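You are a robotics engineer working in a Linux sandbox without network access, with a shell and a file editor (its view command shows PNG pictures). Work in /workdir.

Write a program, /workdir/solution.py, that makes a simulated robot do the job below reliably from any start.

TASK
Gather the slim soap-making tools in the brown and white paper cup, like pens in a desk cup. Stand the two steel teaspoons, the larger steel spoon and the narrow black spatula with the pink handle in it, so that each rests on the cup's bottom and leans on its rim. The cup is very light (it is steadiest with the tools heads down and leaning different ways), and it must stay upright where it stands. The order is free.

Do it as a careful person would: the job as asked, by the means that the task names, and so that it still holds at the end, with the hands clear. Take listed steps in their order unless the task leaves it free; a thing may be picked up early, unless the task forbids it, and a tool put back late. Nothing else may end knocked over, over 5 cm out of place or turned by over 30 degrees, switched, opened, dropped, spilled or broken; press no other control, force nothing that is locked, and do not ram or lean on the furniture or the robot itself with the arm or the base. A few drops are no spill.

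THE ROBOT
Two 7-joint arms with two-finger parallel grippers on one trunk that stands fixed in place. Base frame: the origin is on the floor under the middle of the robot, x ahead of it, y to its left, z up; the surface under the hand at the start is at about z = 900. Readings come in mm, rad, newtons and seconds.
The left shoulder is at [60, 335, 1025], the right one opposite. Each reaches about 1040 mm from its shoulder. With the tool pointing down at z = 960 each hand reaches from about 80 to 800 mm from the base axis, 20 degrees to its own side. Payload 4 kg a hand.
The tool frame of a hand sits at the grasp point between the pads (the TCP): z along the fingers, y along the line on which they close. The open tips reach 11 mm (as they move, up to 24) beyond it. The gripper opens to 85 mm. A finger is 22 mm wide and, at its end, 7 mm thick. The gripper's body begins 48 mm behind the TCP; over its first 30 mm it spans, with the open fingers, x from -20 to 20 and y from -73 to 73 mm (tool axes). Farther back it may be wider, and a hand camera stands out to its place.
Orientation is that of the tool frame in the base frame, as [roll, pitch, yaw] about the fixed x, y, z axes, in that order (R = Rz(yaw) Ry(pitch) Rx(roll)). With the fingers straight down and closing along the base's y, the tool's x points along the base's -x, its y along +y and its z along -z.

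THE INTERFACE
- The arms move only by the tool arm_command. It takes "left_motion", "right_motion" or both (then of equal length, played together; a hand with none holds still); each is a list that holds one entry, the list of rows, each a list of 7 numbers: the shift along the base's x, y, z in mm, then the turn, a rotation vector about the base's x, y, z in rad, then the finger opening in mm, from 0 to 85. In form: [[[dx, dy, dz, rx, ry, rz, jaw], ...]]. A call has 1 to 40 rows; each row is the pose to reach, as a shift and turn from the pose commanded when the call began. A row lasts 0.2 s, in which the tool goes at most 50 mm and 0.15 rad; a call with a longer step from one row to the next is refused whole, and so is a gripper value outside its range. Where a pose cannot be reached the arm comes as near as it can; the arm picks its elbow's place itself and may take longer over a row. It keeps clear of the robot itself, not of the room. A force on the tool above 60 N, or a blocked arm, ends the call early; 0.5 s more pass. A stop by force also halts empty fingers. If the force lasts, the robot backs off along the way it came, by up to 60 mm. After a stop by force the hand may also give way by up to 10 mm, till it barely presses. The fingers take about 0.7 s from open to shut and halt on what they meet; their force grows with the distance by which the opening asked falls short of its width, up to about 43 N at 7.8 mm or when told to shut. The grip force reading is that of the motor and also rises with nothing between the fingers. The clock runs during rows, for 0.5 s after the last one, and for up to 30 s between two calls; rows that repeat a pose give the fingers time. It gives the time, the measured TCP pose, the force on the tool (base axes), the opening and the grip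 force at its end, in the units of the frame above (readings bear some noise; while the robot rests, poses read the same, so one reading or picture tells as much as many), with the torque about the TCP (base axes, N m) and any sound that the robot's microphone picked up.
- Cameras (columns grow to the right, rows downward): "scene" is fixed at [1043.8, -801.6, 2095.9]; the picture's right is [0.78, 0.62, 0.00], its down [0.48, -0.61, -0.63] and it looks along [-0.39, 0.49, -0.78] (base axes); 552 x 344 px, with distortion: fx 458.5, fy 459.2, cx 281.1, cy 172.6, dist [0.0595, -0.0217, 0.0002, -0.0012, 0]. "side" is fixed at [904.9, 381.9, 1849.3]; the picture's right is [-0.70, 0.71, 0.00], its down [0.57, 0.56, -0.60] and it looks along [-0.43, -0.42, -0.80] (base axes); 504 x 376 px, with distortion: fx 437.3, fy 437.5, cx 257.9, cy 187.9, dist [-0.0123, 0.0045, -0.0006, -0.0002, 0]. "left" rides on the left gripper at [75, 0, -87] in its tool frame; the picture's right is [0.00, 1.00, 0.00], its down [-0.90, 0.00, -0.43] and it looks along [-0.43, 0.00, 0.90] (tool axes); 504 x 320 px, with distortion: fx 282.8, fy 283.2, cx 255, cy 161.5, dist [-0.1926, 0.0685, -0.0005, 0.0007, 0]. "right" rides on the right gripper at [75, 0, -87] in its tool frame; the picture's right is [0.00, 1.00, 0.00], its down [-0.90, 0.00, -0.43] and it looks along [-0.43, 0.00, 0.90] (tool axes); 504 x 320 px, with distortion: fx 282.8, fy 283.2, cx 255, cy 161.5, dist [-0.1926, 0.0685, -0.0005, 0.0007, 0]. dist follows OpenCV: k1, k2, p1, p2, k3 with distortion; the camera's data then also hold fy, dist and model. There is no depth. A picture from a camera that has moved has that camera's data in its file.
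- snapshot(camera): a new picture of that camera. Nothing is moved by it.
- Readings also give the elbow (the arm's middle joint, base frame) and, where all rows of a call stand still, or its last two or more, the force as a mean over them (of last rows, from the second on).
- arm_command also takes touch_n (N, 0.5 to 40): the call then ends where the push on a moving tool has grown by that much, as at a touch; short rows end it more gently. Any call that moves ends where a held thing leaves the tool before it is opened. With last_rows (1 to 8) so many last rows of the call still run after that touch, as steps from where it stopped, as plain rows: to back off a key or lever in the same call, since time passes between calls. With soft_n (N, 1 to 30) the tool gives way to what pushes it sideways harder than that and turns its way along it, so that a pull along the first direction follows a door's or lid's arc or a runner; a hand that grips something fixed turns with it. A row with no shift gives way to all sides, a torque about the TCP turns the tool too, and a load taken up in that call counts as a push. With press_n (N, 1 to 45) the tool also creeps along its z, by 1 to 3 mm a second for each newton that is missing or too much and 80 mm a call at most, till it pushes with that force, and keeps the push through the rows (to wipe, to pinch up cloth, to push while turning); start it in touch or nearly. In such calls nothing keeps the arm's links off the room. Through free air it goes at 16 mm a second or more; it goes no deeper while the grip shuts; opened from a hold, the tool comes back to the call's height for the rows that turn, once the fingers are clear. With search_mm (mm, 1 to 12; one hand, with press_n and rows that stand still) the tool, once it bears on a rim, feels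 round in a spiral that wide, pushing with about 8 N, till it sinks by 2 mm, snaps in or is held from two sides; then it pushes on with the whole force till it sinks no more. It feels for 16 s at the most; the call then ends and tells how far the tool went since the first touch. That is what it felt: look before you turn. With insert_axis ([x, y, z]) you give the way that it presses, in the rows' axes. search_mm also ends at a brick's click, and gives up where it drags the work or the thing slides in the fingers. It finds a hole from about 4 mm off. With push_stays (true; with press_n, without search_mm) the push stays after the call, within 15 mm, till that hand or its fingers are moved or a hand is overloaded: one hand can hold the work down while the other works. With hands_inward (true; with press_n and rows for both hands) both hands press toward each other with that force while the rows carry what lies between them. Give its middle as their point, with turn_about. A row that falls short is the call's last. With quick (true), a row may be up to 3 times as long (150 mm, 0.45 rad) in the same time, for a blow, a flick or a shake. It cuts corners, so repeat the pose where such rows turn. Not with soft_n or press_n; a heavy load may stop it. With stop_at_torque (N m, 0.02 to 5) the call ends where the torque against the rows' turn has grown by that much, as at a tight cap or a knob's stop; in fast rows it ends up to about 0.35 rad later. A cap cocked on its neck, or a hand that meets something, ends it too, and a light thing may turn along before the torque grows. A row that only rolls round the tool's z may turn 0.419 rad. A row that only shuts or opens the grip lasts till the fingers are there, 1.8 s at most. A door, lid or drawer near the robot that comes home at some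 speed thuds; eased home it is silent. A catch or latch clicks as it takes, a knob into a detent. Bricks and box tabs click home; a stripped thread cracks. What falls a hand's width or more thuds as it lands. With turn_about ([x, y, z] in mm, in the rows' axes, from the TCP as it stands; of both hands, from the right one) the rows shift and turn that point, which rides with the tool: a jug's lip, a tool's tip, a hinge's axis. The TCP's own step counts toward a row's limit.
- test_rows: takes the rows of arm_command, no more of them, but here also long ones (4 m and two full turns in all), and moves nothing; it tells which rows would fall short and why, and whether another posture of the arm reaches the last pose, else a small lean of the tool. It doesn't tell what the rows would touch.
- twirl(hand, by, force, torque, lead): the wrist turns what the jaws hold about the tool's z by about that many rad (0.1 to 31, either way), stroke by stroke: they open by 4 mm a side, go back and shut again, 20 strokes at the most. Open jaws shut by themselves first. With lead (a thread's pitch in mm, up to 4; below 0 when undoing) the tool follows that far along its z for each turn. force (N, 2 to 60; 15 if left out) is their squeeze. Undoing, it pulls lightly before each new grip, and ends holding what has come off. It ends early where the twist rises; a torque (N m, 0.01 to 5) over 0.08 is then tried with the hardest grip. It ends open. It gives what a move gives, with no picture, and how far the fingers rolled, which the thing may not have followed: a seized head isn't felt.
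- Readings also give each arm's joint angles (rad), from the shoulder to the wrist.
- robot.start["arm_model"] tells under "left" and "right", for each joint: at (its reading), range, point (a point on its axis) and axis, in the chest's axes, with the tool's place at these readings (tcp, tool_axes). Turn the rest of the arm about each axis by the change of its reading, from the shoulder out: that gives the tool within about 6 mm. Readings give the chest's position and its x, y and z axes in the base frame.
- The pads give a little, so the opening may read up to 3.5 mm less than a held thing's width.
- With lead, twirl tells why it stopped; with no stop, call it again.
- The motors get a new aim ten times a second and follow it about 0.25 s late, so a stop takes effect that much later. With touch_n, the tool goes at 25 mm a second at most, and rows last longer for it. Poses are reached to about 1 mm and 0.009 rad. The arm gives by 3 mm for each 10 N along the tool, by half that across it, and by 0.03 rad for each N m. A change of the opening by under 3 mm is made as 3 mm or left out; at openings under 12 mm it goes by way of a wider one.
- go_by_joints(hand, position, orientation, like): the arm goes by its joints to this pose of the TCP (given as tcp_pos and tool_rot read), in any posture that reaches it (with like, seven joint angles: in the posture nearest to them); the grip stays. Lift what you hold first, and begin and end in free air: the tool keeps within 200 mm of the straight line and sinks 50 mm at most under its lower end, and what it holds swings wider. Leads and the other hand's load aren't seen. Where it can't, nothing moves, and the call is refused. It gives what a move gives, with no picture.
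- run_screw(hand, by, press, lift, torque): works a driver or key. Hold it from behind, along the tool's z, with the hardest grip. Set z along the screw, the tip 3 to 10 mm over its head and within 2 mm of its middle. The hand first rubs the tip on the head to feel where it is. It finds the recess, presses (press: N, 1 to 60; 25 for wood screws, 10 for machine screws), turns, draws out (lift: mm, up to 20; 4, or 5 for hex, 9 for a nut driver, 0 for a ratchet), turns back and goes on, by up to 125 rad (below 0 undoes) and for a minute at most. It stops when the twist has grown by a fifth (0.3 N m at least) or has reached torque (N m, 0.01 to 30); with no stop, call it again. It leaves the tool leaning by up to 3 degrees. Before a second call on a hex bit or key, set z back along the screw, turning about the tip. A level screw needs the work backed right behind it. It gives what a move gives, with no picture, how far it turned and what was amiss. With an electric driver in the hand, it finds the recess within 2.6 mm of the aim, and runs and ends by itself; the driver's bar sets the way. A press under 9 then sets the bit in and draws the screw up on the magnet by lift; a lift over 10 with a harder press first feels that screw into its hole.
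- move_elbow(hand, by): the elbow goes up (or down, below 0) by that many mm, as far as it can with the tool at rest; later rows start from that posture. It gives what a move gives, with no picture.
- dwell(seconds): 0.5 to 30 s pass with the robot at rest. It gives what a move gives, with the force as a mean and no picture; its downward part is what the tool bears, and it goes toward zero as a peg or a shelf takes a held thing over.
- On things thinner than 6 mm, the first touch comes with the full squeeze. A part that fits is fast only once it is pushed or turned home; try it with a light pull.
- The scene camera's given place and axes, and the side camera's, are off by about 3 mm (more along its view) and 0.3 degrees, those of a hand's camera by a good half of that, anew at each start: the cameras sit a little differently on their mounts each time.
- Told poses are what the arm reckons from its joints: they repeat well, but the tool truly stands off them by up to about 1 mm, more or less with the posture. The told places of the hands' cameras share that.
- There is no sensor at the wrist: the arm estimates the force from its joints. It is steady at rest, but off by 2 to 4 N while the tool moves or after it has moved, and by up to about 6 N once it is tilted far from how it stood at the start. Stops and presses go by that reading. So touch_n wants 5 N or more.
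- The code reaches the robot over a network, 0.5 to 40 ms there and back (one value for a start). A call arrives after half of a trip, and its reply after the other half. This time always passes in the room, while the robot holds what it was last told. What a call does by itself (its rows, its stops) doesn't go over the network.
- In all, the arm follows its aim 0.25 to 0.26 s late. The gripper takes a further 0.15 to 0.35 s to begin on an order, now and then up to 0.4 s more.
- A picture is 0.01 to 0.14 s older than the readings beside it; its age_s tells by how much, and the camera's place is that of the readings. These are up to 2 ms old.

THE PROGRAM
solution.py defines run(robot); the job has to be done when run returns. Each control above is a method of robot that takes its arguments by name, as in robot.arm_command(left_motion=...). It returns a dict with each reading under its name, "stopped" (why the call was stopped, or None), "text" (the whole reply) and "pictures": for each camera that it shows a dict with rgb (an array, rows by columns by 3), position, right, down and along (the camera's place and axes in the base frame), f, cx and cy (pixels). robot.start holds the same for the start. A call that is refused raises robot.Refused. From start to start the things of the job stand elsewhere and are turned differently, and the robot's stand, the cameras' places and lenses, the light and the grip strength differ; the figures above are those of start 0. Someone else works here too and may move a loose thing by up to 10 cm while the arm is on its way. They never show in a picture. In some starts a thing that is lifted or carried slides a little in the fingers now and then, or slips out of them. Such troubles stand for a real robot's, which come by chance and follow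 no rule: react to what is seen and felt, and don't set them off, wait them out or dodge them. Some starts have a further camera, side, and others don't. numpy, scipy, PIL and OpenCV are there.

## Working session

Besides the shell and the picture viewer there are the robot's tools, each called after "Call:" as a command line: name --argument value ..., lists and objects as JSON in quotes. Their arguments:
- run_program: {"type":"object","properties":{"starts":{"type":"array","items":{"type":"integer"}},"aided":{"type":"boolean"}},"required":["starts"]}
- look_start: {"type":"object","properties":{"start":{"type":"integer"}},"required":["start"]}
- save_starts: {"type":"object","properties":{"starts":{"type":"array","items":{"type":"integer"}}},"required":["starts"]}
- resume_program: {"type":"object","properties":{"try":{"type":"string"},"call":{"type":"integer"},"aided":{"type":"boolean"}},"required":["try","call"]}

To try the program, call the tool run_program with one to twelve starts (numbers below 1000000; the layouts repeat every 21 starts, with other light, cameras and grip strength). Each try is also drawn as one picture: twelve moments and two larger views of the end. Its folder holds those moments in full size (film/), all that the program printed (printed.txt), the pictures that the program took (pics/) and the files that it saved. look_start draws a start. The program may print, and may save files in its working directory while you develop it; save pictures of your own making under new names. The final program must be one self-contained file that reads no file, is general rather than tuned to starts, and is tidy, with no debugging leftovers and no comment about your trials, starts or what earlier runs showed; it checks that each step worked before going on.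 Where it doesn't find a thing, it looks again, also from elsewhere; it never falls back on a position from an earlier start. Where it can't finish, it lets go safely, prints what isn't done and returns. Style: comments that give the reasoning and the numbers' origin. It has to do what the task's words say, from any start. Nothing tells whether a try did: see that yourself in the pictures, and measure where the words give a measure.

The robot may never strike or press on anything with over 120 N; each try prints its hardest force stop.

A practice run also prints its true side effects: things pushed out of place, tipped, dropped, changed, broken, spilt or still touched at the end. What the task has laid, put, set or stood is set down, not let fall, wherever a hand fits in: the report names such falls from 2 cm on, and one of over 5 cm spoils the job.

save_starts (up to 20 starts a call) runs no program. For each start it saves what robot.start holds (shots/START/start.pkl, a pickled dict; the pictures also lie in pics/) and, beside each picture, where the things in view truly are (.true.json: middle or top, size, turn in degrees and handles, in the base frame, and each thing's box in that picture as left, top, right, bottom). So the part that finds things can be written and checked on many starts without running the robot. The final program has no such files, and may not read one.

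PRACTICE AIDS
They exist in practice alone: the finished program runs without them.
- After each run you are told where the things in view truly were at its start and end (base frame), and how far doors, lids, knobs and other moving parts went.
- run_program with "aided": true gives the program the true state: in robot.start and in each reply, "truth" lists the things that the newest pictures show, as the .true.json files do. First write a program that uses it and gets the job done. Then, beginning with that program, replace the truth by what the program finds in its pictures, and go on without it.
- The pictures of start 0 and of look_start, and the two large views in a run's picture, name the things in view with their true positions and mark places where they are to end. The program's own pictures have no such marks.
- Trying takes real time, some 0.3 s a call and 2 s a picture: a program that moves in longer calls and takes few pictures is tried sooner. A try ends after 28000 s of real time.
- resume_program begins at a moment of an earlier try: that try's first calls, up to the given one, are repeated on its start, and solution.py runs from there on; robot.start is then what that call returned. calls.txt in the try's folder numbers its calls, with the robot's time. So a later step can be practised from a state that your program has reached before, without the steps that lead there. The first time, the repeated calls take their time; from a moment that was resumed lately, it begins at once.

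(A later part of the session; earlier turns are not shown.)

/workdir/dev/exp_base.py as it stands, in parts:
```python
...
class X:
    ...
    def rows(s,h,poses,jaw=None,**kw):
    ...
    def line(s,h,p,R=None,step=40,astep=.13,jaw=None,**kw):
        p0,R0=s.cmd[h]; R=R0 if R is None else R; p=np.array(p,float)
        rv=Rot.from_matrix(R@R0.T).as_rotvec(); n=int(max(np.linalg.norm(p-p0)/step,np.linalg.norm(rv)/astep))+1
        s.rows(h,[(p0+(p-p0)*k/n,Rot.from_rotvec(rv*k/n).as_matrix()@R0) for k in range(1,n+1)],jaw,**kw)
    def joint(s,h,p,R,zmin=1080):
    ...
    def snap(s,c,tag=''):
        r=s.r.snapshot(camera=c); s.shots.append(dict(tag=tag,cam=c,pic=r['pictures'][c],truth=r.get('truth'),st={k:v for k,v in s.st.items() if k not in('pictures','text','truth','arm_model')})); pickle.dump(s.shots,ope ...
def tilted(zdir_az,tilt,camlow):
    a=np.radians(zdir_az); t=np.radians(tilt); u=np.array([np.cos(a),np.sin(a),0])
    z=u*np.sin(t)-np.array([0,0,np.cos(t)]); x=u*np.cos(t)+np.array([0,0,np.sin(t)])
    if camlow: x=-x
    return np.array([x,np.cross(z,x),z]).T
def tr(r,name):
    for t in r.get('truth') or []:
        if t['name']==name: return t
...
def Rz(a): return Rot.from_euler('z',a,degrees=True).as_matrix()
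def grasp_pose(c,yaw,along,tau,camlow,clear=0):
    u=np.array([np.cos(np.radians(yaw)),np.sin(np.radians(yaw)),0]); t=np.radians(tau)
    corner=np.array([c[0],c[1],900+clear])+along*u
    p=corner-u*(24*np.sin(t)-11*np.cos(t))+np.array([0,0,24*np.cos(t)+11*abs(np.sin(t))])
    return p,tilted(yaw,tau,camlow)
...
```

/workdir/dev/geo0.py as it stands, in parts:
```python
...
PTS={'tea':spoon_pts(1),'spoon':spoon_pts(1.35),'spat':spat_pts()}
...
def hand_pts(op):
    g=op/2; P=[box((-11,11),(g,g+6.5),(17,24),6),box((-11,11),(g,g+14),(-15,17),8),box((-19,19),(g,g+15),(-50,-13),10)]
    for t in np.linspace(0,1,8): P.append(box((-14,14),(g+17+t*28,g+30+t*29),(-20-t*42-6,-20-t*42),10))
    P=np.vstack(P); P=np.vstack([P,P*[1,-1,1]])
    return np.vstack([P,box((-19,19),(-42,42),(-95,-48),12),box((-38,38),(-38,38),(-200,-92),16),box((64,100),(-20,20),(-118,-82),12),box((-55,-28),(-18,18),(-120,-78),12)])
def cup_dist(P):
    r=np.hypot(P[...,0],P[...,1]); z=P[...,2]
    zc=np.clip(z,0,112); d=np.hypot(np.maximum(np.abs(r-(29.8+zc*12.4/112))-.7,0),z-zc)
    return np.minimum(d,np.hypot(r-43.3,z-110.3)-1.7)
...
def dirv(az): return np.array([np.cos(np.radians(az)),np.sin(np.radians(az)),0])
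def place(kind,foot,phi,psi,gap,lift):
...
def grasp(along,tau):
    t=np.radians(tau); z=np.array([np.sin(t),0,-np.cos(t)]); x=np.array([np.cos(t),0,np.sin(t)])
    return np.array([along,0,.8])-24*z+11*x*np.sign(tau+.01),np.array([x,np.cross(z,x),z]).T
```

```bash
cd /workdir/dev; cat > opt.py <<'E'
from geo0 import *
import sys
np.set_printoptions(precision=1,suppress=True,linewidth=200)
D={'tea':(-38,8.4,21,[12,0,7]),'spoon':(-50,11,45,[16,0,9]),'spat':(-50,14.4,30,[10,0,4])}
H={k:hand_pts(d[1]+6) for k,d in D.items()}; H={k:h[h[:,2]>-100] for k,h in H.items()}
def ev(v,K,tau_tea,dpsi,show=False):
    v=v.reshape(4,4); old=[]; cl=[]; mom=np.zeros(2); m=10; pen=0
    for i,k in enumerate(K):
        f,phi,psi=v[i,:2],v[i,2]*2,v[i,3]*2
        P,r=PTS[k]; p,R=place(k,f,phi,psi,7 if k=='tea' else 3,2); Q=P@R.T+p
        gp,gR=grasp(D[k][0],tau_tea if k=='tea' else 30); Hh=H[k]@(R@gR).T+p+R@gp
        c=[cup_dist(Q[Q[:,2]<60]).min()-r+1,cup_dist(Hh[H[k][:,2]<10]).min(),cup_dist(Hh[H[k][:,2]>=10]).min()+2,9,9]
        if old:
            S=(Q[None,Q[:,2]<130]+np.array([0,6,14,24,36,50,66,85,105])[:,None,None]*[0,0,1]).reshape(-1,3)
            c[3]=min(t.query(S,distance_upper_bound=13)[0].min()-r-ro for t,ro in old); c[4]=min(t.query(Hh,distance_upper_bound=15)[0].min()-ro-2 for t,ro in old)
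        p,R=place(k,f,phi,psi,0,0); old.append((cKDTree(P@R.T+p),r)); mom+=D[k][2]*(p+R@D[k][3])[:2]; m+=D[k][2]
        cl+=c; lean=np.degrees(np.arccos(-R[2,0])); off=(phi-psi+90)%180-90
        d=(41.5*dirv(phi)[:2]-f); slip=abs((np.degrees(np.arctan2(d[1],d[0]))-phi+180)%360-180)
        pen+=max(0,abs(psi)-dpsi)*.3+(k!='spat')*max(0,abs(off)-25)*.1+max(0,np.linalg.norm(mom/m)-19)*.5+max(0,slip-15)*.1+max(0,f@dirv(phi)[:2]-15)*.5
        if show: print(k,'foot',f,'phi %.0f psi %.0f lean %.0f tilt %.0f'%(phi,psi,lean,np.degrees(np.arccos(-(R@gR)[2,2]))),'clear',np.minimum(c,20),'com',mom/m)
    cl=np.minimum(cl,12); return np.log(np.exp(-cl).sum())+pen
A=['tea','tea','spoon','spat']; B=['spoon','tea','tea','spat']
jobs=[(A,[10,10,15,7, 6,-12,-15,-7, -12,0,90,0, -2,0,45,0]),(A,[10,10,15,7, 6,-12,-15,-7, -12,0,90,0, -2,0,-45,0]),(A,[10,10,20,7, 6,-12,-20,-7, -10,0,0,0, -19,0,90,0]),
(B,[13,0,0,0, -4,10,25,10, -4,-10,-25,-10, -18,0,90,0]),(A,[12,0,0,0, 4,-10,-25,-10, -6,5,25,10, -18,0,90,0]),(B,[12,5,10,5, -2,-5,-15,-5, -8,10,30,10, -18,0,90,0])]
for K,v0 in jobs:
    a=(K,float(sys.argv[1]),float(sys.argv[2]))
    v=np.array(v0,float); fb=ev(v,*a); rng=np.random.default_rng(0)
    for it in range(3500):
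        w=v+rng.normal(size=16)*(rng.random(16)<.25)*3*(1-it/3800); f=ev(w,*a)
        if f<fb: v,fb=w,f
    print('score',round(-fb,2)); ev(v,*a,True)
E
(python3 opt.py 25 15 > o1.txt &  python3 opt.py 30 40 > o2.txt; wait); cat o1.txt; echo; cat o2.txt
```

```text
score 2.15
tea foot [11.7 10.7] phi 20 psi 15 lean 10 tilt 55 clear [4.5 4.8 4.4 9.  9. ] com [16.8  8.3]
tea foot [  0.3 -10.8] phi -26 psi -15 lean 15 tilt 50 clear [7.6 7.  3.4 4.8 5. ] com [17.3 -0.7]
spoon foot [-16.3   2. ] phi 199 psi 7 lean 14 tilt 72 clear [ 4.6 20.  18.4 20.  20. ] com [-3.6 -4.2]
spat foot [-2.2 -3. ] phi 92 psi -3 lean 20 tilt 60 clear [ 6.4 20.  20.   3.7 20. ] com [-2.1  4.7]
score 2.0
tea foot [12.1 10.6] phi 20 psi 15 lean 10 tilt 55 clear [4.4 4.7 4.4 9.  9. ] com [17.   8.2]
tea foot [  1.8 -11.2] phi -26 psi -15 lean 14 tilt 51 clear [7.2 6.6 3.3 4.2 5. ] com [17.7 -0.9]
spoon foot [-14.9  -4.4] phi 177 psi 6 lean 14 tilt 73 clear [ 4.9 20.  18.8 20.  20. ] com [-4.  -0.1]
spat foot [-1.1 12.4] phi -73 psi -3 lean 24 tilt 58 clear [ 5.1 20.  20.   3.6 20. ] com [-1.6 -7.3]
score -1.64
tea foot [13.2  7.9] phi 14 psi -3 lean 10 tilt 56 clear [4.4 2.8 3.3 9.  9. ] com [17.5  6.2]
tea foot [-6.4 -7. ] phi -38 psi -14 lean 17 tilt 49 clear [ 9.1  1.7  2.1  7.  10. ] com [15.1 -2.6]
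spoon foot [-11.1  -5.2] phi 11 psi -12 lean 24 tilt 41 clear [11.  20.  10.2 -1.4  0.5] com [18.9 -0.1]
spat foot [-14.4   6.5] phi 174 psi -14 lean 11 tilt 70 clear [ 5.6 20.  20.   3.9 20. ] com [5.9 0.8]
score -1.34
spoon foot [-2.7 16.1] phi -28 psi -3 lean 24 tilt 46 clear [ 4.5 18.8  9.4  9.   9. ] com [19.4 -5.5]
tea foot [-6.9  9.2] phi 31 psi 15 lean 18 tilt 47 clear [8.  5.3 3.2 1.  3.1] com [17.5  0.1]
tea foot [-14.3  -7.2] phi -28 psi -6 lean 21 tilt 44 clear [7.9 2.4 2.  0.8 0.2] com [15.6 -2.7]
spat foot [-15.1   6.9] phi 181 psi -13 lean 11 tilt 69 clear [ 5. 20. 20.  2. 20.] com [ 3.4 -2.4]
score 0.59
tea foot [14.8  4.9] phi 2 psi 0 lean 10 tilt 55 clear [5.  3.3 4.7 9.  9. ] com [18.8  2. ]
tea foot [  1.5 -11.7] phi -32 psi -15 lean 14 tilt 51 clear [6.3 4.1 2.4 2.9 4. ] com [18.2 -5.4]
spoon foot [-13.    5.7] phi 42 psi 15 lean 22 tilt 39 clear [ 3.3 20.  13.4  2.3  3.1] com [17.7  6.2]
spat foot [-15.7  -5.1] phi 173 psi 15 lean 11 tilt 68 clear [ 3.8 20.  20.   3.5 20. ] com [5.3 6.2]
score -1.81
spoon foot [-9.5 -9.8] phi 31 psi 10 lean 24 tilt 40 clear [10.1 20.   9.6  9.   9. ] com [16.8  8.4]
tea foot [-13.   -7.2] phi -22 psi -5 lean 21 tilt 44 clear [8.9 5.3 3.2 0.5 2.8] com [15.1  3.1]
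tea foot [-9.9  7.2] phi 33 psi 12 lean 19 tilt 46 clear [ 8.6  3.3  2.4 -1.4 -0. ] com [14.1  5.5]
spat foot [-15.   -0.6] phi 152 psi 1 lean 12 tilt 67 clear [ 3.7 20.  20.   1.8 20. ] com [3.7 8.5]

score 2.81
tea foot [ 9.7 12.4] phi 34 psi 32 lean 10 tilt 50 clear [4.9 6.7 4.8 9.  9. ] com [14.7 11.9]
tea foot [  5.8 -11.7] phi -24 psi -19 lean 13 tilt 48 clear [6.9 7.8 4.1 4.5 7.4] com [17.4  1.4]
spoon foot [-12.8   5.5] phi 192 psi -4 lean 16 tilt 74 clear [ 6.2 20.  17.3 20.  20. ] com [-3.4 -1.3]
spat foot [-0.2 -9.6] phi 75 psi -12 lean 23 tilt 63 clear [ 7.8 20.  20.   4.6 20. ] com [-1.4  6.6]
score 2.93
tea foot [14.   4.5] phi 29 psi 30 lean 10 tilt 50 clear [5.6 7.3 4.7 9.  9. ] com [16.8  8.3]
tea foot [  3.4 -11.7] phi -29 psi -27 lean 14 tilt 47 clear [7.7 6.8 4.5 5.8 6.2] com [17.8 -1.3]
spoon foot [-14.9  -4.4] phi 179 psi 7 lean 14 tilt 73 clear [ 4.8 20.  19.  20.  20. ] com [-3.9 -0.8]
spat foot [-1.8 11.4] phi -80 psi 8 lean 24 tilt 63 clear [ 6.  20.  20.   4.5 20. ] com [-2.6 -8.2]
score 1.32
tea foot [13.6  7.2] phi 41 psi 40 lean 10 tilt 50 clear [5.2 6.4 4.3 9.  9. ] com [15.  11.5]
tea foot [  6.8 -13.5] phi -55 psi -39 lean 10 tilt 51 clear [ 4.9  5.6  3.2  7.  20. ] com [14.8 -2.5]
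spoon foot [-13.5   5.3] phi -2 psi 5 lean 25 tilt 36 clear [ 9.5 20.   9.6  2.3  4.3] com [18.8 -0.9]
spat foot [-15.9  -4.7] phi 171 psi 13 lean 11 tilt 68 clear [ 3.8 20.  20.   2.9 20. ] com [6.2 0.9]
score -1.1
spoon foot [ 3.  11.4] phi -24 psi 1 lean 21 tilt 47 clear [ 7.1 20.  12.8  9.   9. ] com [22.4 -5.8]
tea foot [-5.   7.7] phi 51 psi 40 lean 16 tilt 44 clear [ 9.1 10.4  3.5  2.8  4.6] com [18.9  1.1]
tea foot [-8.1 -7.1] phi -53 psi -32 lean 17 tilt 44 clear [7.6 3.9 2.3 2.8 2.9] com [16.4 -3.3]
spat foot [-16.2   3.5] phi 193 psi -1 lean 11 tilt 69 clear [ 5.1 20.  20.   3.3 20. ] com [ 4.3 -4.7]
score 2.42
tea foot [15.1  0. ] phi 8 psi 11 lean 10 tilt 50 clear [5.4 8.  4.5 9.  9. ] com [18.8  1.9]
tea foot [  2.2 -14.6] phi -50 psi -40 lean 11 tilt 49 clear [5.2 9.5 3.7 4.6 8.7] com [16.9 -7.9]
spoon foot [-9.   0.2] phi 53 psi 28 lean 21 tilt 40 clear [ 6.7 20.  13.6  4.5  5.8] com [16.   5.9]
spat foot [-14.6  -7.8] phi 183 psi 18 lean 11 tilt 69 clear [ 5.1 20.  20.   4.7 20. ] com [3.7 4.3]
score -2.4
spoon foot [-12.7  -1.3] phi 7 psi -14 lean 24 tilt 39 clear [12.7 20.  10.2  9.   9. ] com [18.9  2. ]
tea foot [-17.5   3.9] phi -33 psi -8 lean 24 tilt 39 clear [12.5  0.6  2.   1.6  2.8] com [15.2 -0.9]
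tea foot [-11.3   3.2] phi 42 psi 21 lean 20 tilt 41 clear [10.2  4.1  2.1 -1.2  2.3] com [13.7  2.4]
spat foot [-7.8 -4.1] phi 166 psi 2 lean 15 tilt 73 clear [ 8.7 20.  20.  -1.9 20. ] com [2.4 4.1]
```

```bash
cd /workdir/dev; cat > exp1.py <<'E'
LOG=open('log.txt','w')
NAMES=('mica spoon','teaspoon','spoon','silicone spatula','used paper cup')
def state(r,cup):
    for n in NAMES:
        t=tr(r,n)
        if t and np.hypot(*np.subtract(t['centre'],cup)[:2])<70:
            c=np.subtract(t['centre'],[cup[0],cup[1],905]); s=f"  {n[:8]} c{c} tilt {t['tilt']} z{t['foot_top_z']}"
            if 'handles' in t: s+=f" h{np.subtract(t['handles'][0],[cup[0],cup[1],905])}"
            print(s,file=LOG,flush=True)
def pp(x,h,name,kind,tau,along,foot,phi,psi,gap,lift=2):
    def T(n):
        for c in('side','scene'):
            t=tr(x.snap(c,'truth'),n)
            if t: return t
    t=T(name); cup=T('used paper cup')['centre']; yaw=t['yaw']+(180 if kind=='spat' else 0)
    p,R=grasp_pose(t['centre'],yaw,along,tau,False,0.8)
    Rt=Rz(yaw); pt=np.array([*t['centre'][:2],900.]); Gp,GR=Rt.T@(p-pt),Rt.T@R
    x.joint(h,p+[0,0,180],R); x.line(h,p+[0,0,40],jaw=26); x.snap(h,'pre')
    x.line(h,p,step=12); x.rows(h,[x.cmd[h]]*2,jaw=0); x.snap(h,'shut')
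    x.line(h,p+[0,0,200],step=25); x.snap(h,'up')
    pp,Rp=place(kind,foot,phi,psi,gap,lift); pp=pp+[cup[0],cup[1],900]; p1,R1=pp+Rp@Gp,Rp@GR
    x.joint(h,p1+[0,0,125],R1); x.snap(h,'over')
    x.line(h,p1+[0,0,20],step=20); x.line(h,p1,step=6); print(name,'want',(pp+Rp@[0,0,7]-[cup[0],cup[1],905]).round(1),file=LOG); state(x.snap('side','in'),cup)
    x.rows(h,[x.cmd[h]]*4,jaw=float(x.st[h+'_opening'])+7); print(' released',file=LOG); state(x.st,cup); x.snap(h,'released')
    x.line(h,p1-R1[:,2]*35,step=10); x.line(h,p1-R1[:,2]*60+[0,0,80])
    print(' after',file=LOG); state(x.snap(h,'after'),cup)
    x.line(h,np.array([cup[0],cup[1],1150.])-dirv(psi)*120,tilted(psi,15,False)); x.snap(h,'top')
    x.joint(h,np.array([400,420 if h=='left' else -420,1200.]),tilted(0,0,True))
def run(robot):
    x=X(robot)
    x.joint('left',np.array([400,420,1200.]),tilted(0,0,True))
    pp(x,'right','teaspoon','tea',30,-38,(10,11),30,25,7)
    pp(x,'left','mica spoon','tea',30,-38,(4,-11.5),-27,-22,7)
    pp(x,'right','spoon','spoon',35,-50,(-14,0),185,5,3)
    pp(x,'right','silicone spatula','spat',35,-50,(-1,10),-80,5,3)
    robot.dwell(seconds=20); r=x.snap('side','end'); print('end',file=LOG); state(r,tr(r,'used paper cup')['centre'])
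E
cat kin0.py exp_base.py geo0.py exp1.py > ../solution.py
```

```text
(no output)
```

Call:
run_program --starts '[2]' --aided true

```text
start 2: the program crashed; ended at 3 s after 4 calls; force stops 0; side effects: none; picture: runs/009_start2/film.png
truly, at the start (base frame, mm): mica spoon middle [490.0, 205.0, 907.0], turned -55.0 degrees; used cup top [751.0, 51.0, 905.0], turned 125.0 degrees; teaspoon middle [538.0, -66.0, 907.0], turned 138.0 degrees; spoon middle [516.0, -242.0, 909.0], turned 99.0 degrees; silicone spatula middle [683.0, -236.0, 904.0], turned 153.0 degrees; used paper cup middle [751.0, 51.0, 956.0], turned 125.0 degrees
truly, at the end (base frame, mm): mica spoon middle [490.0, 205.0, 907.0], turned -55.0 degrees; used cup top [751.0, 51.0, 905.0], turned 125.0 degrees; teaspoon middle [538.0, -66.0, 907.0], turned 138.0 degrees; spoon middle [516.0, -242.0, 909.0], turned 99.0 degrees; silicone spatula middle [683.0, -236.0, 904.0], turned 153.0 degrees; used paper cup middle [751.0, 51.0, 956.0], turned 125.0 degrees
ik [ 0.13  0.99 -0.68  0.25  0.06  1.99  1.85] 72.4
Traceback (most recent call last):
  File "solution.py", line 204, in run
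    pp(x,'right','teaspoon','tea',30,-38,(10,11),30,25,7)
    ~~^^^^^^^^^^^^^^^^^^^^^^^^^^^^^^^^^^^^^^^^^^^^^^^^^^^
  File "solution.py", line 190, in pp
    x.joint(h,p+[0,0,180],R); x.line(h,p+[0,0,40],jaw=26); x.snap(h,'pre')
    ~~~~~~~^^^^^^^^^^^^^^^^^
  File "solution.py", line 76, in joint
    s.rows(h,[(P[i],RR[i]) for i in idx]+[(np.array(p,float),R)])
    ~~~~~~^^^^^^^^^^^^^^^^^^^^^^^^^^^^^^^^^^^^^^^^^^^^^^^^^^^^^^^
  File "solution.py", line 57, in rows
    s.st=s.r.arm_command(**{h+'_motion':[rows]},**kw); s.cmd[h]=poses[i:i+40][-1]
         ~~~~~~~~~~~~~~~^^^^^^^^^^^^^^^^^^^^^^^^^^^^^
Refused: row 8 steps farther than a row can; nothing moved
```

```bash
cd /workdir/dev; sed -i "s/x.joint(h,p+\[0,0,180\],R); x.line(h,p+\[0,0,40\],jaw=26)/Rh=tilted(yaw,tau-30*(name=='teaspoon'),False); x.joint(h,p+[0,0,140],Rh); x.line(h,p+[0,0,40],R,jaw=26)/; s/x.line(h,p+\[0,0,200\],step=25)/x.line(h,p+[0,0,50],step=25); x.line(h,p+[0,0,200],Rh,step=25)/" exp1.py; cat kin0.py exp_base.py geo0.py exp1.py > ../solution.py
```

```text
(no output)
```

Call:
run_program --starts '[2]' --aided true

```text
start 2: the program ran to its end; ended at 162 s after 100 calls; force stops 0; side effects: none; picture: runs/010_start2/film.png
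truly, at the start (base frame, mm): mica spoon middle [490.0, 205.0, 907.0], turned -55.0 degrees; used cup top [751.0, 51.0, 905.0], turned 125.0 degrees; teaspoon middle [538.0, -66.0, 907.0], turned 138.0 degrees; spoon middle [516.0, -242.0, 909.0], turned 99.0 degrees; silicone spatula middle [683.0, -236.0, 904.0], turned 153.0 degrees; used paper cup middle [751.0, 51.0, 956.0], turned 125.0 degrees
truly, at the end (base frame, mm): mica spoon middle [774.0, 36.0, 973.0], turned 175.0 degrees; used cup top [751.0, 51.0, 905.0], turned 125.0 degrees; teaspoon middle [777.0, 64.0, 973.0], turned -175.0 degrees; spoon middle [718.0, 48.0, 998.0], turned 6.0 degrees; silicone spatula middle [753.0, 15.0, 1019.0], turned -84.0 degrees; used paper cup middle [751.0, 51.0, 956.0], turned 125.0 degrees; nozzle cap middle [704.0, -632.0, 1061.0], turned -70.0 degrees; digital scale tare button middle [694.0, 380.0, 919.0], slid to -0.0 (shut 0.0, open 2.0); titanium dioxide bottle middle [704.0, -632.0, 975.0], turned -70.0 degrees
truly, parts that move: timer dial turns from 0 (shut) to 355 (open) degrees: 0 at the start, 0 to 0 on the way, 0 at the end; digital scale tare button slides from 0 (shut) to 2 (open) mm: -0 at the start, -0 to -0 on the way, -0 at the end
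right err 1.9 1.147 [ 0.85  1.03 -0.16  0.04  0.86  1.9   0.52] t 104.4 F [-1.4, 0.9, -0.6] open 17.9 0.1
['right hand out of reach, approached as far as the arm can: row 17 (row 17: joint 4 at its end (1 is at the shoulder); short by 2.0 mm and 0.14 rad)']
right err 495.9 2.067 [ 0.79  1.02 -0.19  0.04  0.84  1.92  0.62] t 106.1 F [-0.6, 0.8, -0.9] open 17.9 0.0
['right hand out of reach, approached as far as the arm can: row 1 (row 1: joint 4 at its end (1 is at the shoulder); short by 10.0 mm and 0.035 rad)']
right err 13.9 0.480 [ 0.69  0.96 -0.35  0.05  0.68  1.89 -0.04] t 134.7 F [1.4, -1.0, 0.8] open 21.6 0.0
['right hand out of reach, approached as far as the arm can: row 20 (row 20: joint 4 at its end (1 is at the shoulder); short by 3.0 mm and 0.105 rad)']
```

```bash
cd /workdir; ls; ls dev runs; cat dev/kin0.py; cat dev/common.py
```

```text
dev
pics
runs
shots
solution.py
start0
dev:
common.py
exp1.py
exp_base.py
geo0.py
kin0.py
m.png
m2.png
mont.py
o1.txt
o2.txt
opt.py
reach.py
scenes0.png
scenes1.png

runs:
003_start0
004_start0
005_start0
006_start0
007_start10
008_start1
008_start10
008_start14
008_start2
008_start3
008_start7
009_start2
010_start2
import numpy as np
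from scipy.spatial.transform import Rotation as Rot
def R_of(r): return Rot.from_euler('xyz', r).as_matrix()
def skew(a): return np.array([[0,-a[2],a[1]],[a[2],0,-a[0]],[-a[1],a[0],0]])
class Chain:
    def __init__(s,start,side):
        m=start['arm_model'][side]
        A=np.array(start['chest axes']).T; c=np.array(start['chest position'])
        s.at=np.array(m['at']); s.lo,s.hi=np.array(m['range']).T
        s.point=np.array(m['point'])@A.T+c
        s.axis=np.array(m['axis'])@A.T; s.axis/=np.linalg.norm(s.axis,axis=1)[:,None]
        s.tcp=A@m['tcp']+c; s.R0=Rot.from_matrix(A@np.array(m['tool_axes']).T).as_matrix()
        s.K=np.array([skew(a) for a in s.axis]); s.K2=s.K@s.K
    def fk(s,q):
        q=np.atleast_2d(q); n=len(q); d=q-s.at
        R=np.tile(np.eye(3),(n,1,1)); t=np.zeros((n,3)); P=np.empty((n,7,3)); A=np.empty((n,7,3))
        for j in range(7):
            P[:,j]=R@s.point[j]+t; A[:,j]=R@s.axis[j]
            R=R@(np.eye(3)+np.sin(d[:,j])[:,None,None]*s.K[j]+(1-np.cos(d[:,j]))[:,None,None]*s.K2[j])
            t=P[:,j]-R@s.point[j]
        return R@s.tcp+t,R@s.R0,P,A
    def ik(s,p,R,q,rest=None,iters=60):
        p=np.atleast_2d(p); R=np.reshape(R,(-1,3,3)); n=max(len(p),len(np.atleast_2d(q)))
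        q=np.broadcast_to(q,(n,7)).copy()
        for i in range(iters):
            pp,RR,P,A=s.fk(q)
            e=np.hstack([(p-pp)/300,Rot.from_matrix(R@RR.transpose(0,2,1)).as_rotvec()])
            J=np.concatenate([np.cross(A,pp[:,None]-P)/300,A],2).transpose(0,2,1)
            Ji=J.transpose(0,2,1)@np.linalg.inv(J@J.transpose(0,2,1)+0.003*np.eye(6))
            dq=(Ji@e[...,None])[...,0]
            if i<iters-8:
                u=(q-(s.lo+s.hi)/2)/((s.hi-s.lo)/2)
                g=-0.3*u**9
                dq+=g-(Ji@(J@g[...,None]))[...,0]
            dq*=np.minimum(1,0.4/np.abs(dq).max(1,keepdims=True).clip(1e-9))
            q=np.clip(q+dq,s.lo+.05,s.hi-.05)
        return q,np.linalg.norm(e,axis=1)*300
import pickle, json, numpy as np, cv2, os
def load(s):
    return pickle.load(open(f'/workdir/shots/{s}/start.pkl','rb'))
def truth(s):
    T={}
    for c in ['scene','side','left','right']:
        f=f'/workdir/shots/{s}/pics/000_{c}.true.json'
        if os.path.exists(f):
            for t in json.load(open(f))['things']:
                T.setdefault(t['name'],t)
    return T
def project(pic,P):
    d=P-pic['position']; z=d@pic['along']; x=d@pic['right']/z; y=d@pic['down']/z
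    k1,k2,p1,p2,k3=pic['dist']; r2=x*x+y*y; k=1+r2*(k1+r2*(k2+r2*k3))
    return np.stack([pic['f']*(x*k+2*p1*x*y+p2*(r2+2*x*x))+pic['cx'],pic['fy']*(y*k+p1*(r2+2*y*y)+2*p2*x*y)+pic['cy']],-1)
def plane(pic,o,a,b,ra,rb,res,grid=10):
    A=np.arange(ra[0],ra[1],res);B=np.arange(rb[1],rb[0],-res)
    P=np.array(o)+A[None,:,None]*np.array(a)+B[:,None,None]*np.array(b)
    uv=project(pic,P).astype(np.float32)
    im=cv2.remap(pic['rgb'],uv[...,0],uv[...,1],cv2.INTER_CUBIC)
    if grid:
        ov=im.copy()
        for g in range(-1000,2000,grid):
            if ra[0]<=g<ra[1]: x=int(round((g-ra[0])/res)); cv2.line(ov,(x,0),(x,9999),(0,0,255),1); cv2.putText(im,str(g),(x+1,10),0,.33,(200,0,0))
            if rb[0]<=g<rb[1]: y=int(round((rb[1]-g)/res)); cv2.line(ov,(0,y),(9999,y),(0,0,255),1); cv2.putText(im,str(g),(0,y-1),0,.33,(200,0,0))
        im=cv2.addWeighted(im,.75,ov,.25,0)
    return im
def shots(run): return pickle.load(open(f'/workdir/runs/{run}/shots.pkl','rb'))
def uv(yaw): a=np.radians(yaw); return np.array([np.cos(a),np.sin(a),0]),np.array([-np.sin(a),np.cos(a),0])
```

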